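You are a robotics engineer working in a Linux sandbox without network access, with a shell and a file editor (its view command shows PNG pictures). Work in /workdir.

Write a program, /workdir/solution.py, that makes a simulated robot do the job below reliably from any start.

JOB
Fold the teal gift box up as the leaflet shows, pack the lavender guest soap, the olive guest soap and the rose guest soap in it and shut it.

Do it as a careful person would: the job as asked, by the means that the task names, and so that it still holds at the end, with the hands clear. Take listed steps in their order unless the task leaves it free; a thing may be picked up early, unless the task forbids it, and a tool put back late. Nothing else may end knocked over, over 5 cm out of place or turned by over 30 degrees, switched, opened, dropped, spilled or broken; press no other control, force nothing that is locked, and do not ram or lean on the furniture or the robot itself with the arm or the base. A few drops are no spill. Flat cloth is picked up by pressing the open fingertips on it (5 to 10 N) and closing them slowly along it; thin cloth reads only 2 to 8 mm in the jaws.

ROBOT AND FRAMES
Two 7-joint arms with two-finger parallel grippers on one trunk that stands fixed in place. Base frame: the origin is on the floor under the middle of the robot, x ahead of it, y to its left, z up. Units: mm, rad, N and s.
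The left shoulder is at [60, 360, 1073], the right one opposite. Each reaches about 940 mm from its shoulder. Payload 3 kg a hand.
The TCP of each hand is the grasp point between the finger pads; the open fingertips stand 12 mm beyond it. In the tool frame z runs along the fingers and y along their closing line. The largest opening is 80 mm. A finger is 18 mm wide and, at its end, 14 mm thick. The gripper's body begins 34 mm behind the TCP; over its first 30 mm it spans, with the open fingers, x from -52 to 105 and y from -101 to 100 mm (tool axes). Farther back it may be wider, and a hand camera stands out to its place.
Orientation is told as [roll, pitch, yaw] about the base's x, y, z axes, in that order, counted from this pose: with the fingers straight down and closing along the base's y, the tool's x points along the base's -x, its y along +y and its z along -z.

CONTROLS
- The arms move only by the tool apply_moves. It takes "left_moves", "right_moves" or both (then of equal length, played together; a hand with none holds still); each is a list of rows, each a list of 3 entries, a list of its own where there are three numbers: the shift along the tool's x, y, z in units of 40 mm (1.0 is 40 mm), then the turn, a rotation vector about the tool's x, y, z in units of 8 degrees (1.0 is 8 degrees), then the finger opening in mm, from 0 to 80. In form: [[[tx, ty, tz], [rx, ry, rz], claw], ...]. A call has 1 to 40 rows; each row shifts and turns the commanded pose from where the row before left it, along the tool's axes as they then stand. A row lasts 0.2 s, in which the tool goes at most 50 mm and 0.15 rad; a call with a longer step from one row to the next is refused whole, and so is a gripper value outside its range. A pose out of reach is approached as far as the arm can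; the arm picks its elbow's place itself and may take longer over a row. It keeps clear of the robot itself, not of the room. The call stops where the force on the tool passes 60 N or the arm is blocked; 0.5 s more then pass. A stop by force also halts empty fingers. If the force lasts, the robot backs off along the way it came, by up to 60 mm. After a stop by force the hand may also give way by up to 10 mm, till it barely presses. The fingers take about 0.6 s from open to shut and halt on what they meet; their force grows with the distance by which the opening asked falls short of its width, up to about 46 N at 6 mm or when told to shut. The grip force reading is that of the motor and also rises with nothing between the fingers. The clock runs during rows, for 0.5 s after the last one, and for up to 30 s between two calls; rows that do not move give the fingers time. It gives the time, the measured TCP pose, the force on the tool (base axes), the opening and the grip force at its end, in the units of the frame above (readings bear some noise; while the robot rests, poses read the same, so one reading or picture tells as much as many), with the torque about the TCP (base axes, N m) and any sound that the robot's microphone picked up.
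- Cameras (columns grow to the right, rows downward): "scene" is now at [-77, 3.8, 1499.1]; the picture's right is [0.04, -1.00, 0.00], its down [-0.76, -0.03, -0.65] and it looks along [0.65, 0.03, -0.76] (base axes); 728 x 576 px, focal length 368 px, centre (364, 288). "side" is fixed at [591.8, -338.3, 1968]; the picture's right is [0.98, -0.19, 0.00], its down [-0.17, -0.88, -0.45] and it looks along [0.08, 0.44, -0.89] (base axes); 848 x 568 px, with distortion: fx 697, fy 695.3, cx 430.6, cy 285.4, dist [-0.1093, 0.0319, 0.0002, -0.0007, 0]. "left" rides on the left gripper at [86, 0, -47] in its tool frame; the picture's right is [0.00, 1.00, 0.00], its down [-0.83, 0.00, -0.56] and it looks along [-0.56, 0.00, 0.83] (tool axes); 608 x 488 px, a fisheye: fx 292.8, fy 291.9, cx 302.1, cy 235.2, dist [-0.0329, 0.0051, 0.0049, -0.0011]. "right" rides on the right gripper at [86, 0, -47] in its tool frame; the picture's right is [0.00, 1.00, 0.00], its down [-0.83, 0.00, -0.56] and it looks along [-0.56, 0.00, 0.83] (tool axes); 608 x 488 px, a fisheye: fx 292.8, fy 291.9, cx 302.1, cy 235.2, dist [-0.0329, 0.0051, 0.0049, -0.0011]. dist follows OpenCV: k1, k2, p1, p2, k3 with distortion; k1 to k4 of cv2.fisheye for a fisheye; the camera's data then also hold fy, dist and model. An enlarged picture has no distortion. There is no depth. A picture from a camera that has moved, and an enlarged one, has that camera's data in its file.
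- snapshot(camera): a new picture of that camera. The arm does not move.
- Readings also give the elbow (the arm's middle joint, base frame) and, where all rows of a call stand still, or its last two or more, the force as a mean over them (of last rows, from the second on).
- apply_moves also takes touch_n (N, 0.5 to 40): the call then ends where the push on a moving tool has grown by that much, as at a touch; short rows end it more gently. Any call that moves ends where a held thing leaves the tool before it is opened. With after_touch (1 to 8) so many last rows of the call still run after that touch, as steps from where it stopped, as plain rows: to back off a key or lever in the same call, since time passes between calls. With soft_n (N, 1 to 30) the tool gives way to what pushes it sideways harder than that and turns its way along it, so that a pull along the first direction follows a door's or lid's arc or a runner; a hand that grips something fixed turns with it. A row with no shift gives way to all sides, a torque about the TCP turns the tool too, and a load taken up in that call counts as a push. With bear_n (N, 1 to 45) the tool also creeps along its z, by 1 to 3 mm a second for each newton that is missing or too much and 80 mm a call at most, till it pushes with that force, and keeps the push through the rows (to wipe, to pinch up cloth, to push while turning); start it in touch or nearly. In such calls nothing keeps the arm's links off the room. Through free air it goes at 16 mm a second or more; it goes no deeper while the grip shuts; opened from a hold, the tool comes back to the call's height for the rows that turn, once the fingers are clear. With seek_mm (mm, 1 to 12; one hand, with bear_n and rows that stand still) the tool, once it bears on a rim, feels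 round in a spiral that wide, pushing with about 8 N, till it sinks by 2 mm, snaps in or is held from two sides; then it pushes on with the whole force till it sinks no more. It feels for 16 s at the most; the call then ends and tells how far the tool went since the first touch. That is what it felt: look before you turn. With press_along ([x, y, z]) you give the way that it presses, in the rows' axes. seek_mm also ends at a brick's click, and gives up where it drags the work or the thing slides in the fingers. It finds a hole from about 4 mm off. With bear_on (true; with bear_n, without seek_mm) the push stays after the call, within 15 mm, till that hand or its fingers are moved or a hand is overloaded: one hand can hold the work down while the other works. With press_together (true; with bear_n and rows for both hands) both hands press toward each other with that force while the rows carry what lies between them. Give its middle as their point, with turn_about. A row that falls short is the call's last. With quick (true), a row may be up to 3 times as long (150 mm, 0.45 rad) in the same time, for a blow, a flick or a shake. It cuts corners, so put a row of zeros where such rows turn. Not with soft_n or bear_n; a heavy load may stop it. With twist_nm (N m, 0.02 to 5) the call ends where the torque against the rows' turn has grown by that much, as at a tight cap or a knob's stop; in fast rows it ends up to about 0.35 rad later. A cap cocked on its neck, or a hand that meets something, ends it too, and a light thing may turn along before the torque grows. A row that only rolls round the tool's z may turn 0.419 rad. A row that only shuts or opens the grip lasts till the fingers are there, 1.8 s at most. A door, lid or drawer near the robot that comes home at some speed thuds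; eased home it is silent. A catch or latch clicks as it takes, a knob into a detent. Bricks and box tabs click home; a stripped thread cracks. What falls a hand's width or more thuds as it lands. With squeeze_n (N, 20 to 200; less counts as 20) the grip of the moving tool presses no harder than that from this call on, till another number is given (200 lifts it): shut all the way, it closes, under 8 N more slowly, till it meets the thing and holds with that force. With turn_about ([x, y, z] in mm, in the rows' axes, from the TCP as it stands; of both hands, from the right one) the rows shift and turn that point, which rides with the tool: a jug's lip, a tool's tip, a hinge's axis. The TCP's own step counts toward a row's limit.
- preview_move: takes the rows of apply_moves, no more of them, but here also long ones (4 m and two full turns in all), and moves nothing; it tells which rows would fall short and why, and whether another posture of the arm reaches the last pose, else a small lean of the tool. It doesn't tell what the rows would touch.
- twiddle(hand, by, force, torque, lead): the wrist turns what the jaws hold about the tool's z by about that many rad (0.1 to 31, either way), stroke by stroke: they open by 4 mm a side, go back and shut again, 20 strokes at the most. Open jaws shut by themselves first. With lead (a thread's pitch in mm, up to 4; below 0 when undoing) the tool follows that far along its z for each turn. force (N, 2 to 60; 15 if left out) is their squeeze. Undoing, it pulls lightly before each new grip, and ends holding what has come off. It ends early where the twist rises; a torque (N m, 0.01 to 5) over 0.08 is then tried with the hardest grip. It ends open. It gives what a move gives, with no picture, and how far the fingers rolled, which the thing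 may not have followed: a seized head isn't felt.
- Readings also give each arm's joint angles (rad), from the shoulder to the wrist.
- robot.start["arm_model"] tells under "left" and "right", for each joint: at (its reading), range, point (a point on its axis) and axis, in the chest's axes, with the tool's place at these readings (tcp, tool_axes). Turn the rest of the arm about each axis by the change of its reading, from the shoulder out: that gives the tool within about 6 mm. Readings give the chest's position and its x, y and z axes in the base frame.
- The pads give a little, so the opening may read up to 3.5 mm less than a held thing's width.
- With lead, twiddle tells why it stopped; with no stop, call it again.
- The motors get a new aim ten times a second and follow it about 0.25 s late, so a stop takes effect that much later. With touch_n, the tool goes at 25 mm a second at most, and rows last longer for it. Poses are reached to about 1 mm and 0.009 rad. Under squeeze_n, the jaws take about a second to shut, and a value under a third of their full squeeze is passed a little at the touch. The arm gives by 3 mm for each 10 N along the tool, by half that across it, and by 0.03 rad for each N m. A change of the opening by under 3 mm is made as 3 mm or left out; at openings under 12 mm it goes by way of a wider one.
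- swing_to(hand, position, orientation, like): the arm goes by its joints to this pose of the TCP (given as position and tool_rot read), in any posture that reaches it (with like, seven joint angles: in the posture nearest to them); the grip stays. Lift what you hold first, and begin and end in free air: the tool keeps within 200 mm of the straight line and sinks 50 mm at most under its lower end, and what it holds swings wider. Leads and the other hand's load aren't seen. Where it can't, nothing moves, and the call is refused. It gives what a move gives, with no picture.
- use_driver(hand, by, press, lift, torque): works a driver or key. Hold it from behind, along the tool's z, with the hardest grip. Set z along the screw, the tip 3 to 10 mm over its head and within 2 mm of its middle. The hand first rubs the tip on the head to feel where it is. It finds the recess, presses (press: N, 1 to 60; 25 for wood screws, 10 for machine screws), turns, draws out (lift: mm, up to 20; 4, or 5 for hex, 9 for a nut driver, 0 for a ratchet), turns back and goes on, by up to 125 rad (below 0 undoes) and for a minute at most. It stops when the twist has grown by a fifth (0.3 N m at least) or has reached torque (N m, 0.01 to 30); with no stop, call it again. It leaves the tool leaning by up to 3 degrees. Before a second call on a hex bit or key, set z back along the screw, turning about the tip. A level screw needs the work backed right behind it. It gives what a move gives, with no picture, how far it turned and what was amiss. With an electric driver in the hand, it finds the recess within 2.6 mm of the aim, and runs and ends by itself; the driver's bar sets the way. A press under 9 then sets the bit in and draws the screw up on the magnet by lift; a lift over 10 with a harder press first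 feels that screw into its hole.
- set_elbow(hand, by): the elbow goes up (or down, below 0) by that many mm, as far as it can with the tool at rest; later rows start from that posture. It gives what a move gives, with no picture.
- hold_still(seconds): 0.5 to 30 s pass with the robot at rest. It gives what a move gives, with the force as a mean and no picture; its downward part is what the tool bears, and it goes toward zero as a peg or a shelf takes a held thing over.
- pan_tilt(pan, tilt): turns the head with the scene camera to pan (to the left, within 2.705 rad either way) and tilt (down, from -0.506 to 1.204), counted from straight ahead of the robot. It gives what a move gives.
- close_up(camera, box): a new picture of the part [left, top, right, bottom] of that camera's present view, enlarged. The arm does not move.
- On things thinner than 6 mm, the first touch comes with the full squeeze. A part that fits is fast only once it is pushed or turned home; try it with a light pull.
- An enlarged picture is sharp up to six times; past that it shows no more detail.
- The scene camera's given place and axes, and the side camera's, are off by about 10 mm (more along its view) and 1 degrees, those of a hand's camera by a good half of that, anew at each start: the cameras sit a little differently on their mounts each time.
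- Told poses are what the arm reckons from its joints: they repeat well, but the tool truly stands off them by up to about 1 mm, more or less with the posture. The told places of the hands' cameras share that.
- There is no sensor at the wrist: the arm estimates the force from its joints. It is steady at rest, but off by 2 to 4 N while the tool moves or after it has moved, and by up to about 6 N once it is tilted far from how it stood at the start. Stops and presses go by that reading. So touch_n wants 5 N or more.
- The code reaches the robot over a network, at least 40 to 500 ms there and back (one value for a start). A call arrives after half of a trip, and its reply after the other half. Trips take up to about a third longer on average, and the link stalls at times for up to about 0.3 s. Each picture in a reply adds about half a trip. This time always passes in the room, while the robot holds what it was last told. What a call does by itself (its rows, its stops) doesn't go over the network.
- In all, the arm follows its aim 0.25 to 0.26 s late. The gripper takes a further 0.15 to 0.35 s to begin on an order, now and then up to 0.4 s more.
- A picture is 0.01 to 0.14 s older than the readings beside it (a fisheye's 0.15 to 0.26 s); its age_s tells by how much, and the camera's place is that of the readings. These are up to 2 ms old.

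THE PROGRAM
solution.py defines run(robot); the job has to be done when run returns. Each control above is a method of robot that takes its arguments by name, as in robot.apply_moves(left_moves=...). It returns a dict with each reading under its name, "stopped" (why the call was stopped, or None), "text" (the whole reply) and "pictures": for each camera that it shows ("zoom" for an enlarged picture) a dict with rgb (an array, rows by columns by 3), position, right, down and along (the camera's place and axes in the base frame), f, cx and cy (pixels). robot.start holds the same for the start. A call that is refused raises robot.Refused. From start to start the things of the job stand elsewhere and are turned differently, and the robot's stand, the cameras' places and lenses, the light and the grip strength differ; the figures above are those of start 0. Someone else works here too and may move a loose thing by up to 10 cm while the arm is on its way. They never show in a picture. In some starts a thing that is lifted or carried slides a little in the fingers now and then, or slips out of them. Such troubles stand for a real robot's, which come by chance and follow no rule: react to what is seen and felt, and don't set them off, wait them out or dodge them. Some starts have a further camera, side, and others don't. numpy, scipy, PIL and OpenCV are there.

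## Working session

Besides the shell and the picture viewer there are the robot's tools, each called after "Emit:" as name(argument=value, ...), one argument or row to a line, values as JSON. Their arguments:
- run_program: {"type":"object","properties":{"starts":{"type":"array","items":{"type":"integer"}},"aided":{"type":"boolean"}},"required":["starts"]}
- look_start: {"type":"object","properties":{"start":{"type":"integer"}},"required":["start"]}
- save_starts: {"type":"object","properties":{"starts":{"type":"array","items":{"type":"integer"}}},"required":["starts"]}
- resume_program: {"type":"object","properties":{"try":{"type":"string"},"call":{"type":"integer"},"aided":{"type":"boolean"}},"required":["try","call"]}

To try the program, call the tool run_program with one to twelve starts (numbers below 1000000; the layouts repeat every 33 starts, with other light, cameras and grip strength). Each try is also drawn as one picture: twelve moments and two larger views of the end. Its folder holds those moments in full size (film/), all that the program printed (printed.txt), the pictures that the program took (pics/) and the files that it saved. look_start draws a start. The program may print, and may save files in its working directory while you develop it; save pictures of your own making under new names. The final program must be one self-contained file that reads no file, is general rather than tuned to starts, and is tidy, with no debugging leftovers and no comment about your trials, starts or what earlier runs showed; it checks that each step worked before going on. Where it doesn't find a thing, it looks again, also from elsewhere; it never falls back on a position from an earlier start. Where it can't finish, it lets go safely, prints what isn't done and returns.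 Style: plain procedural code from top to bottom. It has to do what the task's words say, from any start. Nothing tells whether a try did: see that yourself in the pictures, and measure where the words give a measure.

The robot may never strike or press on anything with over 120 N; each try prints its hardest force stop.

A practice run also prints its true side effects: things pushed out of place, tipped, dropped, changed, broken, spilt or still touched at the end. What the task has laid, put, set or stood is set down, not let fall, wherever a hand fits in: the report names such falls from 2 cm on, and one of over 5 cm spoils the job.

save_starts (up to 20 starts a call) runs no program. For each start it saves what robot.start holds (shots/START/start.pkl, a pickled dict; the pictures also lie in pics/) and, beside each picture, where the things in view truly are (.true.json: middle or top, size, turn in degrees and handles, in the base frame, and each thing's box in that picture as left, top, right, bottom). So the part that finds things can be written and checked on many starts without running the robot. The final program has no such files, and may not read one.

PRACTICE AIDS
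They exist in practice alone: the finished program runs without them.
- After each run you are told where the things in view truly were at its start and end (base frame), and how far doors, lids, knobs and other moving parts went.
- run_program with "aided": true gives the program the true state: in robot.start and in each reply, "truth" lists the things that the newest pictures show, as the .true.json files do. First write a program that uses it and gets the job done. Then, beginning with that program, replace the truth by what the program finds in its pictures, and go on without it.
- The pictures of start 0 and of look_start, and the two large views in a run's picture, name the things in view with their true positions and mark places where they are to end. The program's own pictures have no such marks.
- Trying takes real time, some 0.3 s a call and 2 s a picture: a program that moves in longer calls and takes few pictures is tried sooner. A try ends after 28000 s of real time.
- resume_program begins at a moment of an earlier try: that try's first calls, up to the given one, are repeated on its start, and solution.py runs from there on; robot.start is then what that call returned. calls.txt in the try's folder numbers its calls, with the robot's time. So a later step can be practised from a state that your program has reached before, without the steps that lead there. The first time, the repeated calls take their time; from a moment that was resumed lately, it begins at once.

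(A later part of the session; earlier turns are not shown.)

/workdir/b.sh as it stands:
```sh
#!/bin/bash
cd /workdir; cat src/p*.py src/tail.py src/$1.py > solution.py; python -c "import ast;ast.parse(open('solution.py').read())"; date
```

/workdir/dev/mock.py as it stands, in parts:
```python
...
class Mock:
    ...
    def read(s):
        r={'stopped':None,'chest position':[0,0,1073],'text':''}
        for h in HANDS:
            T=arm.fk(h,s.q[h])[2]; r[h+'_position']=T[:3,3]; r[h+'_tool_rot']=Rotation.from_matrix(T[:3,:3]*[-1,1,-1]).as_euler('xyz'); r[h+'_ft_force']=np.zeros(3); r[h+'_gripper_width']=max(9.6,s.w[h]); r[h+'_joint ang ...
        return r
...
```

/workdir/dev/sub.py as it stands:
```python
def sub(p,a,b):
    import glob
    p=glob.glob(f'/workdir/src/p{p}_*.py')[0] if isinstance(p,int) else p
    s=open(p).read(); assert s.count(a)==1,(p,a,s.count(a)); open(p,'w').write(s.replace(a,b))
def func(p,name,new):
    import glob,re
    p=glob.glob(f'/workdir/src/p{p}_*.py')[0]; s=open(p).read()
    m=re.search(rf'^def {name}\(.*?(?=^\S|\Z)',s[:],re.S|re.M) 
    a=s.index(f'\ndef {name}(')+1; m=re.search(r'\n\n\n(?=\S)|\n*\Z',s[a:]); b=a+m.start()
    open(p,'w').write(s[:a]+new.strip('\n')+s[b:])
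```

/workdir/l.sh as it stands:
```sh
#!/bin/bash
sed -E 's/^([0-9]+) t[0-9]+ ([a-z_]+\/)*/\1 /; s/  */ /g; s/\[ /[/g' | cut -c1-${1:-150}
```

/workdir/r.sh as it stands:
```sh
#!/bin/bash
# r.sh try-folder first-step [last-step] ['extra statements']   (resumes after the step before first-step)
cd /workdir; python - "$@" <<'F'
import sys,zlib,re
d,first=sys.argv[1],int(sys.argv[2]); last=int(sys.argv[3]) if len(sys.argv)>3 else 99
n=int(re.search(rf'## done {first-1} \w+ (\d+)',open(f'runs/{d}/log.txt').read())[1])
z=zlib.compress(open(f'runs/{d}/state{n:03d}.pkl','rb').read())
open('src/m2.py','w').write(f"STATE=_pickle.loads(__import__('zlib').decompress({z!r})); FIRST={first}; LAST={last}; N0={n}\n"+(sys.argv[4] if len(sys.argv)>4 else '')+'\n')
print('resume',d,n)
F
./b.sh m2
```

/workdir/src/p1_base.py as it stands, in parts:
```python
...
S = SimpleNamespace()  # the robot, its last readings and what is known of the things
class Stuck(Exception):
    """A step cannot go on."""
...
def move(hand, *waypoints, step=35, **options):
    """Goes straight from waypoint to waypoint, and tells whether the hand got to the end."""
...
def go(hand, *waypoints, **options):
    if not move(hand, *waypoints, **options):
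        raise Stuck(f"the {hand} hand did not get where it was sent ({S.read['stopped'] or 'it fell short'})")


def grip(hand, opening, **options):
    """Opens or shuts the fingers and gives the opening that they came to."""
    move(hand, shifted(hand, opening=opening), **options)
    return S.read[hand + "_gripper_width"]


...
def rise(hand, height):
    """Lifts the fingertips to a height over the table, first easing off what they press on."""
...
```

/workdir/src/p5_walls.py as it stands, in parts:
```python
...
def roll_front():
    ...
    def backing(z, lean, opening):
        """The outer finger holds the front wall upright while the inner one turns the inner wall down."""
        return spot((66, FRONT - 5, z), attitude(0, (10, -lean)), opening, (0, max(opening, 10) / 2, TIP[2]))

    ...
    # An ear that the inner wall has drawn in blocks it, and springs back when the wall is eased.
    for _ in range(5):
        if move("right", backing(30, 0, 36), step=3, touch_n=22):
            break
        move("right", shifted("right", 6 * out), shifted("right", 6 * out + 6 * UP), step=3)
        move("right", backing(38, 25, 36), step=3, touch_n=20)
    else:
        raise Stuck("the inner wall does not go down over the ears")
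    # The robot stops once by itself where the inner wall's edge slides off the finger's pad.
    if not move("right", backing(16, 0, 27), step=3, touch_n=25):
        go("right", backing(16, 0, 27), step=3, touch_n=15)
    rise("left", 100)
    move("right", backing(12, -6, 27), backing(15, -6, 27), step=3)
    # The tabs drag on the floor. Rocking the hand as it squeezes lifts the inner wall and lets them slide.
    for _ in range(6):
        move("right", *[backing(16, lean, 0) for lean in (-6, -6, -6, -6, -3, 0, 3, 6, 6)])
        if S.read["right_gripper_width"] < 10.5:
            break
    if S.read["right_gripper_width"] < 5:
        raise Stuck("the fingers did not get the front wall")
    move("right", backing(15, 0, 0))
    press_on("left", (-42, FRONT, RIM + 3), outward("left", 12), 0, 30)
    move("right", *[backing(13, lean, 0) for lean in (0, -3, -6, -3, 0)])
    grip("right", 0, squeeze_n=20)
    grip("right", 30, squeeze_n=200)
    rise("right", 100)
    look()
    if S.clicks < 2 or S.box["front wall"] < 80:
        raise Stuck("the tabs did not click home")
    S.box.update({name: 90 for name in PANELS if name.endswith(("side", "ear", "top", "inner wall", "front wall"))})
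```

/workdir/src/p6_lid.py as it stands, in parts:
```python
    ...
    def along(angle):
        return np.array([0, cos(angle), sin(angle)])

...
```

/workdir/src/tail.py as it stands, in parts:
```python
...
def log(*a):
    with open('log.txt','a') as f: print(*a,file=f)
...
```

Emit:
run_program(
  starts=[0,1,2,4],
  aided=true,
)

```text
start 0: the program ran to its end; ended at 1129 s after 476 calls; force stops 0; side effects: none; picture: runs/049_start0/film.png
truly, at the start (base frame, mm): teal gift box middle [627.0, 318.0, 744.0], turned -25.0 degrees; lavender guest soap middle [842.0, -42.0, 763.0], turned 80.0 degrees; teal gift box inside top [628.0, 320.0, 746.0], turned -25.0 degrees; olive guest soap middle [772.0, -26.0, 763.0], turned 77.0 degrees; rose guest soap middle [702.0, -10.0, 763.0], turned 74.0 degrees; teal gift box left front ear middle [480.0, 291.0, 744.0], turned to -0.0 degrees (shut 90.0, open 0.0); teal gift box left side middle [518.0, 370.0, 744.0], turned to 0.0 degrees (shut 90.0, open 0.0); teal gift box front wall middle [590.0, 241.0, 744.0], turned to -0.0 degrees (shut 90.0, open 0.0); teal gift box wall top middle [578.0, 216.0, 744.0], turned to -0.0 degrees (shut 90.0, open 0.0); teal gift box inner wall middle [567.0, 192.0, 744.0], turned to -0.0 degrees (shut 90.0, open 0.0); teal gift box left back ear middle [555.0, 447.0, 744.0], turned to 0.0 degrees (shut 90.0, open 0.0); teal gift box back wall middle [664.0, 396.0, 744.0], turned to -0.0 degrees (shut 90.0, open 0.0); teal gift box right front ear middle [698.0, 188.0, 744.0], turned to -0.0 degrees (shut 90.0, open 0.0); teal gift box right side middle [736.0, 267.0, 744.0], turned to 0.0 degrees (shut 90.0, open 0.0); teal gift box left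 lid wing middle [600.0, 518.0, 744.0], turned to 0.0 degrees (shut 90.0, open 0.0); teal gift box lid middle [698.0, 469.0, 744.0], turned to -0.0 degrees (shut 90.0, open 0.0)
truly, at the end (base frame, mm): teal gift box middle [583.0, 135.0, 744.0], turned 9.0 degrees; lavender guest soap middle [617.0, 148.0, 756.0], turned -81.0 degrees; teal gift box inside top [583.0, 136.0, 746.0], turned 9.0 degrees; olive guest soap middle [576.0, 138.0, 756.0], turned 99.0 degrees; rose guest soap middle [535.0, 131.0, 756.0], turned -80.0 degrees; hand towel middle [774.0, -368.0, 1175.0], its own corners [[656.0, -394.0, 1047.0], [892.0, -356.0, 1049.0], [885.0, -334.0, 1057.0], [657.0, -382.0, 1059.0]], 6% lying open; teal gift box left back ear middle [505.0, 181.0, 768.0], turned to 89.4 degrees (shut 90.0, open 0.0)
truly, parts that move: teal gift box left front ear turns from 90 (shut) to 0 (open) degrees: -0 at the start, -3.5 to 125.7 on the way, 89.6 at the end; teal gift box left side turns from 90 (shut) to 0 (open) degrees: 0 at the start, 0 to 136.2 on the way, 89.8 at the end; teal gift box front wall turns from 90 (shut) to 0 (open) degrees: -0 at the start, -0 to 90.5 on the way, 89.4 at the end; teal gift box wall top turns from 90 (shut) to 0 (open) degrees: -0 at the start, -1 to 98.3 on the way, 84.2 at the end; teal gift box inner wall turns from 90 (shut) to 0 (open) degrees: -0 at the start, -0.7 to 112.6 on the way, 94.9 at the end; teal gift box left back ear turns from 90 (shut) to 0 (open) degrees: 0 at the start, -3.5 to 149.1 on the way, 89.4 at the end; teal gift box back wall turns from 90 (shut) to 0 (open) degrees: -0 at the start, -0.6 to 90.5 on the way, 87.6 at the end; teal gift box right front ear turns from 90 (shut) to 0 (open) degrees: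 -0 at the start, -1.6 to 122.4 on the way, 89.6 at the end
The box is folded, packed and shut.

start 1: the program ran to its end; ended at 1155 s after 461 calls; force stops 0; side effects: none; picture: runs/049_start1/film.png
truly, at the start (base frame, mm): teal gift box middle [531.0, 290.0, 748.0], turned -78.0 degrees; lavender guest soap middle [476.0, -48.0, 767.0], turned -125.0 degrees; teal gift box inside top [532.0, 291.0, 749.0], turned -78.0 degrees; olive guest soap middle [533.0, -92.0, 767.0], turned -128.0 degrees; rose guest soap middle [589.0, -136.0, 767.0], turned -131.0 degrees; hand towel middle [634.0, -366.0, 1179.0], its own corners [[516.0, -393.0, 1051.0], [751.0, -354.0, 1053.0], [745.0, -332.0, 1061.0], [517.0, -382.0, 1062.0]], 6% lying open; teal gift box front wall middle [447.0, 272.0, 748.0], turned to -0.0 degrees (shut 90.0, open 0.0); teal gift box wall top middle [420.0, 266.0, 748.0], turned to -0.0 degrees (shut 90.0, open 0.0); teal gift box left side middle [505.0, 408.0, 748.0], turned to 0.0 degrees (shut 90.0, open 0.0); teal gift box left front ear middle [419.0, 389.0, 748.0], turned to -0.0 degrees (shut 90.0, open 0.0); teal gift box inner wall middle [394.0, 260.0, 748.0], turned to -0.0 degrees (shut 90.0, open 0.0); teal gift box back wall middle [614.0, 309.0, 748.0], turned to -0.0 degrees (shut 90.0, open 0.0); teal gift box left back ear middle [588.0, 426.0, 748.0], turned to 0.0 degrees (shut 90.0, open 0.0); teal gift box right side middle [556.0, 172.0, 748.0], turned to 0.0 degrees (shut 90.0, open 0.0); teal gift box right front ear middle [471.0, 154.0, 748.0], turned to -0.0 degrees (shut 90.0, open 0.0); teal gift box right back ear middle [639.0, 191.0, 748.0], turned to 0.0 degrees (shut 90.0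, open 0.0)
truly, at the end (base frame, mm): teal gift box middle [472.0, 195.0, 748.0], turned 10.0 degrees; lavender guest soap middle [513.0, 208.0, 760.0], turned 99.0 degrees; teal gift box inside top [472.0, 196.0, 749.0], turned 10.0 degrees; olive guest soap middle [470.0, 203.0, 760.0], turned 100.0 degrees; rose guest soap middle [430.0, 195.0, 760.0], turned 100.0 degrees; hand towel middle [634.0, -366.0, 1179.0], its own corners [[516.0, -393.0, 1051.0], [751.0, -354.0, 1053.0], [745.0, -332.0, 1061.0], [517.0, -382.0, 1062.0]], 6% lying open; teal gift box left back ear middle [394.0, 241.0, 772.0], turned to 89.5 degrees (shut 90.0, open 0.0); teal gift box back wall middle [462.0, 256.0, 772.0], turned to 87.6 degrees (shut 90.0, open 0.0); teal gift box right back ear middle [531.0, 264.0, 772.0], turned to 89.5 degrees (shut 90.0, open 0.0); teal gift box lid middle [471.0, 202.0, 793.0], turned to 95.5 degrees (shut 90.0, open 0.0); teal gift box left lid wing middle [383.0, 185.0, 775.0], turned to 98.5 degrees (shut 90.0, open 0.0); teal gift box left side middle [377.0, 178.0, 772.0], turned to 89.8 degrees (shut 90.0, open 0.0); teal gift box right lid wing middle [559.0, 215.0, 775.0], turned to 100.6 degrees (shut 90.0, open 0.0); soap drying board middle [533.0, -92.0, 751.0], turned -128.0 degrees; small yellow t-shirt middle [600.0, 723.0, 776.0], its own corners (two of the hem, then the upper outer ends) [[550.0, 697.0, 748.0], [550.0, 761.0, 748.0], [563.0, 813.0, 747.0], [647.0, 715.0, 747.0]], the middle of its top edge [578.0, 771.0, 779.0], 21% lying open
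truly, parts that move: teal gift box front wall turns from 90 (shut) to 0 (open) degrees: -0 at the start, -0 to 90.5 on the way, 89.4 at the end; teal gift box wall top turns from 90 (shut) to 0 (open) degrees: -0 at the start, -0 to 98.1 on the way, 83.5 at the end; teal gift box left side turns from 90 (shut) to 0 (open) degrees: 0 at the start, 0 to 134.6 on the way, 89.8 at the end; teal gift box left front ear turns from 90 (shut) to 0 (open) degrees: -0 at the start, -0.8 to 126.1 on the way, 89.6 at the end; teal gift box inner wall turns from 90 (shut) to 0 (open) degrees: -0 at the start, -0 to 113.3 on the way, 95.6 at the end; teal gift box back wall turns from 90 (shut) to 0 (open) degrees: -0 at the start, -0.6 to 90.6 on the way, 87.6 at the end; teal gift box left back ear turns from 90 (shut) to 0 (open) degrees: 0 at the start, -0.8 to 149.8 on the way, 89.5 at the end; teal gift box right side turns from 90 (shut) to 0 (open) degrees: 0 at the start, 0 to 135.2 on the way, 89.8 at the end
The box is folded, packed and shut.

start 2: the program ran to its end; ended at 792 s after 386 calls; force stops 0; side effects: none; picture: runs/049_start2/film.png
truly, at the start (base frame, mm): teal gift box middle [520.0, 352.0, 737.0], turned 23.0 degrees; lavender guest soap middle [825.0, 20.0, 756.0], turned 83.0 degrees; teal gift box inside top [519.0, 354.0, 738.0], turned 23.0 degrees; olive guest soap middle [755.0, 32.0, 756.0], turned 80.0 degrees; rose guest soap middle [684.0, 44.0, 756.0], turned 77.0 degrees; teal gift box back wall middle [486.0, 431.0, 737.0], turned to -0.0 degrees (shut 90.0, open 0.0); teal gift box lid middle [454.0, 505.0, 737.0], turned to -0.0 degrees (shut 90.0, open 0.0); teal gift box right back ear middle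 [597.0, 478.0, 737.0], turned to 0.0 degrees (shut 90.0, open 0.0); teal gift box right side middle [631.0, 399.0, 737.0], turned to 0.0 degrees (shut 90.0, open 0.0); teal gift box left back ear middle [375.0, 383.0, 737.0], turned to 0.0 degrees (shut 90.0, open 0.0); teal gift box left side middle [409.0, 305.0, 737.0], turned to 0.0 degrees (shut 90.0, open 0.0); hand towel middle [694.0, -288.0, 1168.0], its own corners [[577.0, -320.0, 1040.0], [810.0, -271.0, 1042.0], [803.0, -249.0, 1050.0], [577.0, -309.0, 1051.0]], 6% lying open; teal gift box front wall middle [553.0, 273.0, 737.0], turned to -0.0 degrees (shut 90.0, open 0.0); teal gift box right lid wing middle [554.0, 550.0, 737.0], turned to 0.0 degrees (shut 90.0, open 0.0); teal gift box left lid wing middle [352.0, 464.0, 737.0], turned to 0.0 degrees (shut 90.0, open 0.0); teal gift box wall top middle [564.0, 248.0, 737.0], turned to -0.0 degrees (shut 90.0, open 0.0)
truly, at the end (base frame, mm): teal gift box middle [507.0, 271.0, 737.0], turned -80.0 degrees; lavender guest soap middle [825.0, 20.0, 756.0], turned 83.0 degrees; teal gift box inside top [508.0, 271.0, 738.0], turned -80.0 degrees; olive guest soap middle [755.0, 32.0, 756.0], turned 80.0 degrees; rose guest soap middle [684.0, 44.0, 756.0], turned 77.0 degrees; teal gift box left front ear middle [432.0, 331.0, 765.0], turned to 80.1 degrees (shut 90.0, open 0.0); teal gift box left side middle [489.0, 370.0, 761.0], turned to 80.9 degrees (shut 90.0, open 0.0); hand towel middle [694.0, -288.0, 1168.0], its own corners [[577.0, -320.0, 1040.0], [810.0, -271.0, 1042.0], [803.0, -249.0, 1050.0], [577.0, -309.0, 1051.0]], 6% lying open; teal gift box inner wall middle [438.0, 259.0, 789.0], turned to 68.4 degrees (shut 90.0, open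 0.0); teal gift box wall top middle [416.0, 255.0, 778.0], turned to 40.7 degrees (shut 90.0, open 0.0); teal gift box left back ear middle [552.0, 354.0, 765.0], turned to 87.4 degrees (shut 90.0, open 0.0); teal gift box front wall middle [431.0, 257.0, 756.0], turned to 51.0 degrees (shut 90.0, open 0.0); teal gift box right front ear middle [457.0, 189.0, 765.0], turned to 80.1 degrees (shut 90.0, open 0.0); teal gift box back wall middle [591.0, 286.0, 737.0], turned to -0.0 degrees (shut 90.0, open 0.0); teal gift box left lid wing middle [654.0, 408.0, 737.0], turned to 0.1 degrees (shut 90.0, open 0.0)
truly, parts that move: teal gift box back wall turns from 90 (shut) to 0 (open) degrees: -0 at the start, -0.7 to 0.5 on the way, -0 at the end; teal gift box lid turns from 90 (shut) to 0 (open) degrees: -0 at the start, -0 to 0.2 on the way, 0 at the end; teal gift box right back ear turns from 90 (shut) to 0 (open) degrees: 0 at the start, -0.1 to 151 on the way, 87.9 at the end; teal gift box right side turns from 90 (shut) to 0 (open) degrees: 0 at the start, 0 to 134 on the way, 80.9 at the end; teal gift box left back ear turns from 90 (shut) to 0 (open) degrees: 0 at the start, -1.7 to 150.6 on the way, 87.4 at the end; teal gift box left side turns from 90 (shut) to 0 (open) degrees: 0 at the start, 0 to 135.2 on the way, 80.9 at the end; teal gift box front wall turns from 90 (shut) to 0 (open) degrees: -0 at the start, -0 to 93.4 on the way, 51 at the end; teal gift box right lid wing turns from 90 (shut) to 0 (open) degrees: 0 at the start, 0 to 0.1 on the way, 0.1 at the end
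roll_front: the tabs did not click home
roll_front: the tabs did not click home
roll_front: the right hand did not get where it was sent (stopped in row 4 (right hand): the force on the tool changed by as much as was asked; the commanded pose now lies on the row's line, as far along as the tool got)
roll_front: the tabs did not click home
Not done: rolling the front wall, turning the box, folding the back wall, laying the lid on the table, folding a wing, folding a wing, folding the flap, standing the box on its floor, packing the lavender soap, packing the olive soap, packing the rose soap, checking that all soaps are in, shutting the lid

start 4: the program ran to its end; ended at 1192 s after 527 calls; force stops 0; side effects: none; picture: runs/049_start4/film.png
truly, at the start (base frame, mm): teal gift box middle [683.0, 279.0, 736.0], turned -175.0 degrees; lavender guest soap middle [886.0, -60.0, 755.0], turned 107.0 degrees; teal gift box inside top [683.0, 277.0, 738.0], turned -175.0 degrees; olive guest soap middle [816.0, -77.0, 755.0], turned 104.0 degrees; rose guest soap middle [746.0, -95.0, 755.0], turned 101.0 degrees; teal gift box right side middle [563.0, 268.0, 736.0], turned to 0.0 degrees (shut 90.0, open 0.0); teal gift box right back ear middle [571.0, 183.0, 736.0], turned to 0.0 degrees (shut 90.0, open 0.0); teal gift box right front ear middle [555.0, 355.0, 736.0], turned to -0.0 degrees (shut 90.0, open 0.0); teal gift box right lid wing middle [589.0, 100.0, 736.0], turned to 0.0 degrees (shut 90.0, open 0.0); teal gift box back wall middle [691.0, 193.0, 736.0], turned to -0.0 degrees (shut 90.0, open 0.0); hand towel middle [776.0, -370.0, 1168.0], its own corners [[658.0, -398.0, 1040.0], [893.0, -356.0, 1041.0], [886.0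, -334.0, 1050.0], [659.0, -386.0, 1051.0]], 6% lying open; teal gift box front wall middle [675.0, 364.0, 736.0], turned to -0.0 degrees (shut 90.0, open 0.0); teal gift box wall top middle [673.0, 391.0, 736.0], turned to -0.0 degrees (shut 90.0, open 0.0); teal gift box lid middle [698.0, 113.0, 736.0], turned to -0.0 degrees (shut 90.0, open 0.0); teal gift box inner wall middle [670.0, 418.0, 736.0], turned to -0.0 degrees (shut 90.0, open 0.0); soap drying board middle [816.0, -77.0, 740.0], turned 104.0 degrees
truly, at the end (base frame, mm): teal gift box middle [611.0, 77.0, 736.0], turned 10.0 degrees; lavender guest soap middle [653.0, 91.0, 748.0], turned -80.0 degrees; teal gift box inside top [610.0, 79.0, 738.0], turned 10.0 degrees; olive guest soap middle [614.0, 83.0, 748.0], turned 100.0 degrees; rose guest soap middle [574.0, 76.0, 748.0], turned 100.0 degrees; hand towel middle [776.0, -370.0, 1168.0], its own corners [[658.0, -398.0, 1040.0], [893.0, -356.0, 1041.0], [886.0, -334.0, 1050.0], [659.0, -386.0, 1051.0]], 6% lying open
truly, parts that move: teal gift box right side turns from 90 (shut) to 0 (open) degrees: 0 at the start, 0 to 134.4 on the way, 89.4 at the end; teal gift box right back ear turns from 90 (shut) to 0 (open) degrees: 0 at the start, -0.4 to 150.4 on the way, 89.8 at the end; teal gift box right front ear turns from 90 (shut) to 0 (open) degrees: -0 at the start, -0.5 to 133.2 on the way, 89.6 at the end; teal gift box right lid wing turns from 90 (shut) to 0 (open) degrees: 0 at the start, 0 to 170.9 on the way, 97.7 at the end; teal gift box back wall turns from 90 (shut) to 0 (open) degrees: -0 at the start, -1.1 to 90.5 on the way, 90.3 at the end; teal gift box front wall turns from 90 (shut) to 0 (open) degrees: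 -0 at the start, -0 to 93.6 on the way, 89.4 at the end; teal gift box wall top turns from 90 (shut) to 0 (open) degrees: -0 at the start, -0 to 97.8 on the way, 84.8 at the end; teal gift box lid turns from 90 (shut) to 0 (open) degrees: -0 at the start, -0.4 to 92 on the way, 92 at the end
roll_front: the right hand did not get where it was sent (stopped in row 2 (right hand): the held thing left the tool; the commanded pose is now the measured one)
The box is folded, packed and shut.
```

```bash
cd /workdir; awk '/## done 6/{f=1} /## done 7/{f=0} f' runs/049_start2/log.txt | grep -v -E 'swing|travel|close_up|rise' | ./l.sh 150 | head -75
```

```text
## done 6 fold_ears 235 t498
239 touch_down L [-8.5 97.8 5.3] F [0 1 0] g80.1 touch
240 bear L [-8.5 97.8 4.6] F [-4 -2 24] g79.7
244 come_down R [53.2 -182.6 -2.5] F [-1 0 0] g0.0
245 come_down R [52.8 -183.6 2.9] F [-1 0 0] g0.0
246 bear R [52.9 -162.2 2.4] F [-1 -1 1] g0.0 RFE=90 IW=-2
247 lift_edge R [53. -192.5 30.6] F [-1 -1 -1] g0.0 RFE=70
250 come_down R [51.8 -184. -3.2] F [0 0 0] g0.0
251 come_down R [53.2 -183.4 -1.3] F [-1 0 0] g0.0
252 bear R [53.7 -176. -3.2] F [2 -12 2] g0.0 RFE=78 WT=-2
253 lift_edge R [53.8 -145.5 47.7] F [3 -7 3] g0.0 RFE=70 WT=26 IW=42
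254 lift_edge R [52.7 -188.3 32.2] F [-1 0 0] g0.0 WT=10 IW=18
255 roll_front R [65.3 -207. 5.2] F [-1 -1 0] g36.0
256 roll_front R [66. -151.4 48. ] F [-1 -4 2] g35.5 FW=9 WT=28 IW=46
257 roll_front R [65.5 -47.3 48.4] F [1 -8 5] g35.5 LS=82 RS=82 RFE=124 FW=93 WT=46 IW=43
258 roll_front R [64.5 -47.6 52.4] F [0 -7 4] g35.4 touch RFE=98 WT=43
259 roll_front R [64.5 -52.8 57.1] F [-2 -3 2] g35.9 RFE=91 FW=87 WT=41 IW=39
260 roll_front R [64.4 -47.3 48.6] F [-4 -5 6] g36.0 RFE=97 FW=91 WT=44 IW=46
261 roll_front R [64.6 -47.4 48.4] F [-2 -4 4] g36.0 touch RFE=94 WT=42 IW=60
262 roll_front R [64.8 -53.9 54.1] F [-2 -2 3] g36.0 RFE=88 FW=82 IW=54
263 roll_front R [64.7 -47.2 47. ] F [-2 -3 3] g36.2 RFE=94 FW=89
264 roll_front R [63.9 -44.7 42.8] F [-2 -1 2] g36.0 touch LS=84 RS=84 RFE=92 IW=75
265 roll_front R [64.2 -49. 48.1] F [-1 2 2] g36.4 RFE=88 FW=84 IW=71
266 roll_front R [64.6 -49. 46.5] F [-2 -3 1] g36.9 LS=82 RS=82 WT=38 IW=66
267 roll_front R [64.9 -44.4 35.4] F [-2 -3 11] g35.5 LS=84 RS=84 RFE=93 FW=91 WT=41 IW=88
268 roll_front R [65.2 -46.9 27.6] F [1 -4 24] g27.5 WT=44 IW=101
271 roll_front R [65.2 -47.1 17.3] F [-2 -1 1] g27.4 IW=107 box=(489,272,737,-78,0)
272 roll_front R [66.4 -58.2 15.3] F [-1 1 -1] g8.8 RS=88 FW=91 WT=58 IW=122 box=(487,271,745,-78,7)
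273 roll_front R [65.3 -58.4 14.3] F [-1 -1 1] g8.8 LS=88 box=(485,272,737,-78,0)
276 touch_down L [-43. -57.5 56.4] F [0 1 1] g0.0 touch
277 bear L [-43. -57.2 55.5] F [-3 0 29] g0.0 IW=120
278 roll_front R [65.7 -57.7 13.8] F [-3 -1 2] g9.0 WT=64 IW=116
279 grip R [65.7 -57.7 13.8] F [-4 1 1] g9.2
280 grip R [67.4 -57.7 12.8] F [0 0 0] g30.1 WT=78 IW=88
## look 0.79/0.90 289 t604 [488. 271. -78.] err [0.2 -1.4 -0.3 0.5] FW=50/51 WT=90/41 IW=90/68
## PRINT roll_front: the tabs did not click home
## look 0.90/0.90 290 t604 [488. 271. -78.] err [0.3 -1.5 -0.3 0.5] WT=90/41 IW=90/68
294 touch_down L [-7.8 98. 5. ] F [0 1 0] g80.1 touch
295 bear L [-7.9 98. 4.5] F [-3 -5 25] g80.1
299 roll_front R [66.1 -205.3 5.2] F [-1 0 0] g36.0
300 roll_front R [65.9 -150.5 47.8] F [0 0 0] g36.0
301 roll_front R [65.7 -47.2 47.1] F [0 -7 2] g36.4 LS=83 RFE=92 FW=89 IW=65
302 roll_front R [65. -44.5 36.5] F [0 -5 10] g36.0 RS=83 FW=91 WT=35 IW=90
303 roll_front R [64.5 -48.6 27.9] F [5 -7 24] g27.7 LS=85 RS=85 WT=41 IW=104
306 roll_front R [66.5 -48.4 14.2] F [-1 0 0] g27.4 WT=58 IW=101 box=(492,271,738,-79,1)
307 roll_front R [66.4 -58.4 15.9] F [-1 1 0] g8.8 WT=60 IW=120 box=(489,271,746,-78,6)
308 roll_front R [65.4 -58.9 15.2] F [-1 0 -1] g8.8 box=(488,272,741,-78,1)
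311 touch_down L [-42.2 -58.2 56.5] F [1 0 1] g0.0 touch box=(488,271,737,-78,0)
312 bear L [-42. -57.9 55.7] F [0 -2 29] g0.0
313 roll_front R [66.1 -58.5 12.4] F [-3 -2 1] g9.2 WT=67 IW=113
314 grip R [66.2 -58.5 12.3] F [-3 -2 2] g9.2
315 grip R [67.1 -57.6 11.8] F [-1 -1 0] g30.3 WT=70 IW=107
## look 0.91/0.91 324 t672 [497. 271. -79.] err [0.5 -1.3 -0.3 -0.2] FW=50/51 WT=90/41 IW=90/68
## PRINT roll_front: the tabs did not click home
## look 0.91/0.91 325 t672 [498. 271. -79.] err [0.5 -1.2 -0.3 -0.2] WT=90/41 IW=90/68
329 touch_down L [-8.3 98.2 5.2] F [-1 2 0] g80.1 touch
330 bear L [-8.3 98.5 4.4] F [-5 -5 26] g79.7
334 roll_front R [65.9 -206.4 5.8] F [-1 -1 0] g36.2
335 roll_front R [65.8 -150.9 47. ] F [0 -2 -1] g36.2
336 roll_front R [65.7 -47.1 47.8] F [0 -6 3] g36.4 LS=83 RFE=93 FW=90 IW=65
337 roll_front R [65.2 -44.7 36.7] F [2 -5 12] g36.0 RS=84 WT=36 IW=89
338 roll_front R [65.3 -48.5 32.5] F [2 -4 1] g28.7 touch LS=85 RFE=91 IW=101
339 roll_front R [64.8 -49.1 32.3] F [2 -4 2] g27.5 touch RS=86 WT=44 IW=97
## PRINT roll_front: the right hand did not get where it was sent (stopped in row 4 (right hand): the force on the tool changed by as much as was aske
340 let_go R [70.4 -48. 60.9] F [0 0 -1] g26.7 STOP:nd): the held thing left the tool; the commanded pose is now the measured one LS=83 RS=83 RFE=86 F
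341 grip R [70.7 -48.1 60.6] F [0 -1 -1] g80.1 LS=80 RS=80 RFE=80 FW=51
343 let_go L [-16.6 97.9 38.3] F [0 1 -2] g80.1
344 grip L [-16.3 97.9 38.2] F [0 1 -2] g80.1
## look 0.86/0.91 352 t726 [498. 271. -79.] err [-0.3 -1.4 -0.3 -0.1] FW=50/51 WT=90/40 IW=90/68
356 touch_down L [-7.6 97.8 5. ] F [-1 1 0] g80.1 touch
357 bear L [-7.7 97.9 4.5] F [-4 -5 25] g79.9
361 roll_front R [66.5 -205.2 5. ] F [0 -1 -1] g36.0
362 roll_front R [66. -150.8 47.2] F [0 -1 -1] g36.0
363 roll_front R [65.4 -47.9 46.2] F [1 -6 2] g36.4 LS=82 RS=82 RFE=91 FW=88 IW=65
364 roll_front R [64.6 -44.8 35.5] F [-1 -2 8] g35.7 LS=84 RS=84 RFE=93 FW=91 WT=37 IW=90
```

```bash
cd /workdir && for r in 049_start0 049_start1 049_start4; do echo == $r; awk '/## done 6/{f=1} /## done 7/{f=0} f' runs/$r/log.txt | grep -v -E 'swing|travel|close_up|rise|hold_down|come_down' | ./l.sh 130 | sed 's/box=.*//' | head -44; done
```

```text
== 049_start0
## done 6 fold_ears 202 t476
213 bear R [52.9 -170.5 -0.3] F [3 -9 -1] g0.0 RFE=76 
214 lift_edge R [52. -140.2 50.4] F [1 -5 4] g0.0 RFE=64 WT=51 IW=15
215 lift_edge R [52.5 -188.7 31.6] F [0 1 0] g0.0 WT=23 IW=3 
216 roll_front R [65.9 -206.3 6. ] F [0 0 0] g35.8
217 roll_front R [66.2 -151.7 48.5] F [2 -3 2] g35.5 WT=63 IW=14
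218 roll_front R [65.2 -46.1 47.5] F [1 -4 7] g36.8 LS=86 RS=86 RFE=119 FW=82 WT=87 IW=8
219 roll_front R [66.1 -41.4 30.8] F [-1 2 4] g36.2 LS=90 RS=90 RFE=90 FW=88 WT=97 IW=33
220 roll_front R [66.6 -47.4 16.3] F [2 3 4] g27.5 FW=90 IW=58
223 roll_front R [66.7 -50.5 12. ] F [0 -1 4] g28.2 IW=61 
224 roll_front R [65.2 -58.2 15. ] F [0 0 0] g9.0 RS=88 WT=68 IW=112 
225 roll_front R [66.8 -59.1 14.9] F [0 1 -1] g9.0 LS=88 
228 touch_down L [-41.2 -58.3 56. ] F [-2 1 1] g0.0 touch
229 bear L [-40.5 -57.5 54.8] F [-3 -2 30] g0.0 
230 roll_front R [66.8 -57.5 12.4] F [3 -1 0] g9.3 WT=75 IW=106
231 grip R [66.7 -57.1 12.2] F [3 0 0] g9.3 HEARD click, click WT=84 IW=96
232 grip R [65.7 -56.9 13.1] F [1 0 0] g30.4 WT=90 IW=89
## look 0.91/0.93 241 t568 [543. 238. -89.] err [0. 1.7 0.2 0.3] LS=74/89 RS=74/89 LFE=76/90 RFE=75/90 FW=91/89 WT=90/91 IW=90/88
== 049_start1
## done 6 fold_ears 180 t452
191 bear R [52.4 -173.5 3.2] F [2 -10 4] g0.0 RFE=76 
192 lift_edge R [52.5 -144.8 51.5] F [0 -6 3] g0.0 RFE=67 WT=45 IW=17
193 lift_edge R [53.4 -190. 30.5] F [0 1 -1] g0.0 WT=20 IW=4
194 roll_front R [65.8 -207.2 5.2] F [0 -1 0] g35.9
195 roll_front R [65.8 -151.1 48.4] F [0 -3 1] g35.7 FW=7 WT=58 IW=15
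196 roll_front R [65.7 -45.3 47.4] F [2 -2 2] g35.9 LS=87 RS=87 RFE=118 FW=90 WT=80 IW=9 
197 roll_front R [66.5 -42.6 30.8] F [-1 2 4] g36.1 LS=90 RS=90 RFE=90 WT=98 IW=32
198 roll_front R [66.4 -49.4 16.4] F [0 3 3] g27.4 IW=58
201 roll_front R [65.1 -50.4 11.7] F [0 -1 3] g28.3 IW=60 
202 roll_front R [66.4 -59.6 14.2] F [0 -1 -1] g8.9 RS=88 WT=67 IW=113 
203 roll_front R [65.8 -59.1 15.1] F [0 -1 0] g8.9 LS=88 
206 touch_down L [-42. -57.3 56.3] F [-1 0 2] g0.0 touch
207 bear L [-41.3 -56.9 55.3] F [-1 -4 28] g0.0 
208 roll_front R [66.2 -57.7 12.5] F [1 0 -1] g8.9 WT=71 IW=109
209 grip R [66.3 -57.8 12.2] F [-2 0 0] g9.3 HEARD click, click WT=81 IW=99
210 grip R [66.6 -57. 12.5] F [-1 -1 -1] g30.4 WT=90 IW=89
## look 0.93/0.93 219 t546 [497. 272. -77.] err [0.1 -0. -0.3 -0.1] LS=76/89 RS=74/89 LFE=76/90 RFE=76/90 FW=93/89 WT=90/91 IW=90/
== 049_start4
## done 6 fold_ears 213 t492
224 bear R [53.6 -178.1 2.2] F [2 -11 3] g0.0 RFE=74 
225 lift_edge R [53.5 -147.4 51.2] F [2 -7 3] g0.0 RFE=69 WT=48 IW=15
226 lift_edge R [52.5 -187.2 30.4] F [-1 0 0] g0.0 WT=20 IW=2
227 roll_front R [65. -206.7 5.3] F [0 0 1] g36.0
228 roll_front R [66.5 -151.6 48.3] F [0 -6 1] g35.6 FW=9 WT=58 IW=13
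229 roll_front R [65.6 -47.7 48.8] F [0 -8 6] g35.6 LS=82 RS=82 RFE=124 FW=94 WT=72 IW=6
230 roll_front R [64.8 -47.1 54.5] F [-1 -1 3] g36.0 touch RFE=112 FW=92
231 roll_front R [64.8 -53.1 58. ] F [-2 -2 -1] g35.8 RFE=98 FW=85
232 roll_front R [64.9 -46.3 47.7] F [-4 0 7] g36.2 LS=86 RS=86 RFE=105 FW=90 WT=76 IW=8
233 roll_front R [64.7 -45.5 48.5] F [0 -3 3] g35.8 touch LS=88 RFE=94 IW=21
234 roll_front R [64.8 -51.9 54.1] F [0 -2 -1] g35.8 LS=86 RFE=89 FW=83 WT=74 IW=18
235 roll_front R [65.1 -46.7 48.5] F [1 -3 8] g36.6 RFE=93 FW=88 WT=71
236 roll_front R [65. -44.4 33.6] F [-1 -1 7] g35.8 LS=89 RS=89 FW=91 WT=90 IW=35
237 roll_front R [65.1 -47.4 21.4] F [-4 -1 2] g27.6 STOP:nd): the held thing left the tool; the commanded pose is now the measure
238 roll_front R [65.3 -47.7 19.6] F [-5 0 2] g27.6 STOP:nd): the held thing left the tool; the commanded pose is now the measured
## PRINT roll_front: the right hand did not get where it was sent (stopped in row 2 (right hand): the held thing left the tool; th
239 let_go R [72.8 -48.6 63.2] F [-2 -3 0] g26.6 LS=83 RS=83 RFE=87 FW=76 WT=66 IW=28
240 grip R [72.5 -47.9 62.7] F [-1 -3 -1] g79.6 LS=80 RS=79 RFE=78 FW=50 WT=55 IW=26
242 let_go L [-16.8 97. 36.8] F [0 1 -1] g80.0
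243 grip L [-16.9 97.2 37.1] F [1 1 -2] g80.0
## look 0.88/0.89 251 t575 [597. 232. -103.] err [-0. -0.3 0.1 -0.5] FW=50/50 WT=80/55 IW=80/26
260 roll_front R [65.5 -206. 5.2] F [-1 -2 1] g35.6
261 roll_front R [66. -151.2 47.4] F [-2 1 0] g35.6
262 roll_front R [65.4 -66.4 48.3] F [-1 -2 4] g35.6 touch RS=81 RFE=108 FW=90 WT=60 IW=20 
263 roll_front R [65.2 -62.7 50.6] F [-1 -2 4] g35.6 touch LS=82 RS=83 RFE=106 IW=22
264 roll_front R [65.3 -69.1 55.3] F [-1 -2 -1] g35.6 RFE=86 FW=75 IW=24
265 roll_front R [65.1 -49.2 47.7] F [1 -6 6] g35.2 LS=84 RFE=106 FW=92 IW=28
266 roll_front R [64.6 -48.6 50.5] F [-1 -2 3] g35.6 touch RFE=100 FW=90 IW=34
267 roll_front R [64.9 -54.6 55.9] F [-1 -1 0] g35.6 RFE=88 FW=79 WT=63 IW=29
268 roll_front R [64.5 -48. 48.1] F [-1 -4 6] g36.0 RFE=95 FW=84 IW=33
269 roll_front R [65. -45. 32.7] F [-3 0 5] g35.6 LS=89 RS=89 RFE=92 FW=90 WT=86 IW=44
270 roll_front R [64.9 -47.3 21.7] F [-2 2 2] g27.2 STOP:nd): the held thing left the tool; the commanded pose is now the measured
271 roll_front R [65.1 -49.6 18.1] F [0 1 7] g26.8 IW=58
274 roll_front R [65.6 -50.7 13.3] F [-3 0 1] g27.6 IW=62
275 roll_front R [66.6 -57.7 15.7] F [-2 0 0] g9.2 WT=70 IW=110 
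276 roll_front R [65.8 -58. 14.8] F [0 -1 1] g9.2 
279 touch_down L [-42.3 -58.2 55.4] F [1 -1 1] g0.0 touch
280 bear L [-42.2 -57.2 54.5] F [0 -10 30] g0.0 WT=72 IW=108
281 roll_front R [65.5 -58.1 14. ] F [-1 2 1] g9.2 WT=78 IW=103
282 grip R [65.5 -58. 13.8] F [-2 2 1] g9.4 HEARD click, click IW=101
283 grip R [65.8 -58.6 12.9] F [0 0 -1] g30.4 WT=86 IW=93
## look 0.85/0.91 292 t658 [599. 231. -103.] err [1.6 0.6 0.1 -0.7] LS=74/89 RS=78/89 LFE=76/90 RFE=75/90 FW=88/89 WT=90/89 IW=90/
```

```bash
cd /workdir && python - <<'F'
exec(open('dev/sub.py').read())
sub(5,'''    # The robot stops once by itself where the inner wall's edge slides off the finger's pad.
    if not move("right", backing(16, 0, 27), step=3, touch_n=25):
        go("right", backing(16, 0, 27), step=3, touch_n=15)
    rise("left", 100)
    move("right", backing(12, -6, 27), backing(15, -6, 27), step=3)
''','''    # The robot may stop by itself where the inner wall's edge slides off the finger's pad.
    for _ in range(4):
        if move("right", backing(16, 0, 27), step=3, touch_n=25):
            break
    rise("left", 100)
    for _ in range(3):
        if move("right", backing(12, -6, 27), backing(15, -6, 27), step=3, touch_n=25):
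            break
    else:
        raise Stuck("the inner wall does not go down to the floor")
''')
sub(5,'''    move("right", *[backing(13, lean, 0) for lean in (0, -3, -6, -3, 0)])
    grip("right", 0, squeeze_n=20)
''','''    # With a light squeeze the fingers slide down the front wall and draw the inner wall along.
    grip("right", 0, squeeze_n=20)
    for z in (13, 11, 9, 7):
        if S.clicks < 2:
            move("right", *[backing(z, lean, 0) for lean in (0, -3, -6, -3, 0)])
''')
F
./r.sh 049_start2 7 7
```

```text
resume 049_start2 235
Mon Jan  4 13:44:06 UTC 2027
```

Emit:
resume_program(
  try="049_start2",
  call=235,
  aided=true,
)

```text
start 2: the program ran to its end; ended at 595 s after 51 calls; force stops 0; side effects: none; picture: runs/050_start2/film.png
truly, at the start (base frame, mm): teal gift box middle [520.0, 352.0, 737.0], turned 23.0 degrees; lavender guest soap middle [825.0, 20.0, 756.0], turned 83.0 degrees; teal gift box inside top [519.0, 354.0, 738.0], turned 23.0 degrees; olive guest soap middle [755.0, 32.0, 756.0], turned 80.0 degrees; rose guest soap middle [684.0, 44.0, 756.0], turned 77.0 degrees; teal gift box back wall middle [486.0, 431.0, 737.0], turned to -0.0 degrees (shut 90.0, open 0.0); teal gift box lid middle [454.0, 505.0, 737.0], turned to -0.0 degrees (shut 90.0, open 0.0); teal gift box right back ear middle [597.0, 478.0, 737.0], turned to 0.0 degrees (shut 90.0, open 0.0); teal gift box right side middle [631.0, 399.0, 737.0], turned to 0.0 degrees (shut 90.0, open 0.0); teal gift box left back ear middle [375.0, 383.0, 737.0], turned to 0.0 degrees (shut 90.0, open 0.0); teal gift box left side middle [409.0, 305.0, 737.0], turned to 0.0 degrees (shut 90.0, open 0.0); hand towel middle [694.0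, -288.0, 1168.0], its own corners [[577.0, -320.0, 1040.0], [810.0, -271.0, 1042.0], [803.0, -249.0, 1050.0], [577.0, -309.0, 1051.0]], 6% lying open; teal gift box front wall middle [553.0, 273.0, 737.0], turned to -0.0 degrees (shut 90.0, open 0.0); teal gift box right lid wing middle [554.0, 550.0, 737.0], turned to 0.0 degrees (shut 90.0, open 0.0); teal gift box left lid wing middle [352.0, 464.0, 737.0], turned to 0.0 degrees (shut 90.0, open 0.0); teal gift box wall top middle [564.0, 248.0, 737.0], turned to -0.0 degrees (shut 90.0, open 0.0)
truly, at the end (base frame, mm): teal gift box middle [484.0, 271.0, 737.0], turned -78.0 degrees; lavender guest soap middle [825.0, 20.0, 756.0], turned 83.0 degrees; teal gift box inside top [486.0, 271.0, 738.0], turned -78.0 degrees; olive guest soap middle [755.0, 32.0, 756.0], turned 80.0 degrees; rose guest soap middle [684.0, 44.0, 756.0], turned 77.0 degrees; teal gift box left side middle [464.0, 366.0, 761.0], turned to 89.3 degrees (shut 90.0, open 0.0); teal gift box left front ear middle [413.0, 325.0, 761.0], turned to 89.6 degrees (shut 90.0, open 0.0); hand towel middle [694.0, -288.0, 1168.0], its own corners [[577.0, -320.0, 1040.0], [810.0, -271.0, 1042.0], [803.0, -249.0, 1050.0], [577.0, -309.0, 1051.0]], 6% lying open; teal gift box wall top middle [427.0, 259.0, 785.0], turned to 90.6 degrees (shut 90.0, open 0.0); teal gift box left back ear middle [528.0, 351.0, 761.0], turned to 87.6 degrees (shut 90.0, open 0.0); teal gift box front wall middle [424.0, 258.0, 761.0], turned to 89.4 degrees (shut 90.0, open 0.0); teal gift box inner wall middle [431.0, 260.0, 761.0], turned to 88.5 degrees (shut 90.0, open 0.0); teal gift box right front ear middle [441.0, 193.0, 761.0], turned to 89.6 degrees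 (shut 90.0, open 0.0); teal gift box left lid wing middle [627.0, 413.0, 737.0], turned to 0.1 degrees (shut 90.0, open 0.0); teal gift box back wall middle [568.0, 288.0, 737.0], turned to -0.2 degrees (shut 90.0, open 0.0); teal gift box right back ear middle [556.0, 215.0, 761.0], turned to 88.1 degrees (shut 90.0, open 0.0)
truly, parts that move: teal gift box back wall turns from 90 (shut) to 0 (open) degrees: -0 at the start, -0.6 to 0.1 on the way, -0.2 at the end; teal gift box lid turns from 90 (shut) to 0 (open) degrees: -0 at the start, -0 to 0.2 on the way, 0.2 at the end; teal gift box right back ear turns from 90 (shut) to 0 (open) degrees: 0 at the start, -0.1 to 151 on the way, 88.1 at the end; teal gift box right side turns from 90 (shut) to 0 (open) degrees: 0 at the start, 0 to 134 on the way, 89.3 at the end; teal gift box left back ear turns from 90 (shut) to 0 (open) degrees: 0 at the start, -1.7 to 150.6 on the way, 87.6 at the end; teal gift box left side turns from 90 (shut) to 0 (open) degrees: 0 at the start, 0 to 135.2 on the way, 89.3 at the end; teal gift box front wall turns from 90 (shut) to 0 (open) degrees: -0 at the start, -0 to 91.8 on the way, 89.4 at the end; teal gift box right lid wing turns from 90 (shut) to 0 (open) degrees: 0 at the start, 0 to 0.1 on the way, 0.1 at the end
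The box is folded, packed and shut.
```

```bash
cd /workdir; cat > rf.sh <<'F'
#!/bin/bash
grep -E 'roll_front|## look|PRINT' runs/$1/log.txt | awk '/roll_front/{f=1} f' | grep -v -E 'swing|travel|close_up|rise|hold_down|come_down' | ./l.sh 130 | sed 's/box=.*//' | head -${2:-44}
F
chmod +x rf.sh; ./rf.sh 050_start2
```

```text
248 bear R [52.6 -167.8 2.4] F [0 -1 1] g0.0 RFE=85 WT=-2 IW=-2
249 lift_edge R [53.6 -194.4 29.7] F [-1 -1 -1] g0.0 RFE=70
254 bear R [53.2 -175.9 -3.1] F [2 -12 0] g0.0 RFE=77
255 lift_edge R [52.6 -145.9 47.8] F [3 -6 4] g0.0 RFE=70 WT=46 IW=20 
256 lift_edge R [53.1 -188.4 31.8] F [-1 0 0] g0.0 WT=20 IW=6
257 roll_front R [65.6 -206.8 5.8] F [-2 -1 0] g36.0
258 roll_front R [65.6 -151.4 48. ] F [0 -4 2] g35.5 FW=8 WT=54 IW=18
259 roll_front R [65.2 -46.5 46.4] F [0 -8 3] g35.5 LS=86 RS=86 RFE=130 FW=92 WT=77 IW=11
260 roll_front R [64.3 -46. 51.1] F [0 -3 4] g36.0 touch RFE=114 WT=74
261 roll_front R [64.9 -52.8 55.8] F [-3 -3 1] g35.9 RS=84 RFE=96 FW=84 WT=72
262 roll_front R [65. -46.3 46.8] F [-2 -3 4] g36.0 RS=87 RFE=103 FW=90 WT=77
263 roll_front R [66. -44.7 32.7] F [-3 -3 8] g35.7 LS=90 RS=90 RFE=90 WT=98 IW=28
264 roll_front R [66. -46.9 21.9] F [-4 0 2] g27.5 STOP:nd): the held thing left the tool; the commanded pose is now the measured 
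265 roll_front R [66.5 -47.7 18.3] F [-2 0 6] g26.9 IW=54
268 roll_front R [65.9 -49.9 15.3] F [-2 -2 6] g27.5 IW=58
269 roll_front R [65.6 -57.7 16.1] F [0 -1 0] g9.2 RS=88 WT=71 IW=109 
270 roll_front R [66. -57.7 16.2] F [-1 1 1] g9.2 LS=88 
273 touch_down L [-43.2 -57.6 55.3] F [1 0 1] g0.0 touch
274 bear L [-43.2 -57.2 54.2] F [-4 -3 30] g0.0
275 grip R [65.9 -58.6 15.7] F [-1 2 -3] g9.4 WT=76 IW=105
276 roll_front R [65.7 -58.7 14.8] F [1 -1 3] g9.5 HEARD click, click WT=84 IW=96
277 grip R [65.8 -58.6 14.9] F [0 0 -1] g30.4 WT=89 IW=90
## look 0.92/0.92 286 t594 [484. 271. -78.] err [0.3 -0.3 -0.3 -0.3] LS=76/89 RS=73/89 LFE=76/90 RFE=75/90 FW=90/89 WT=90/91 IW=90
## done 7 roll_front 286 t594
## PRINT The box is folded, packed and shut.
```

```bash
cd /workdir && ./r.sh 049_start2 7 7 '_b=bear
def bear(h,f,along=-UP,**k): _b(h,17 if f==12 else f,along,**k)'
```

```text
resume 049_start2 235
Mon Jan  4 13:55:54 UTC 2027
```

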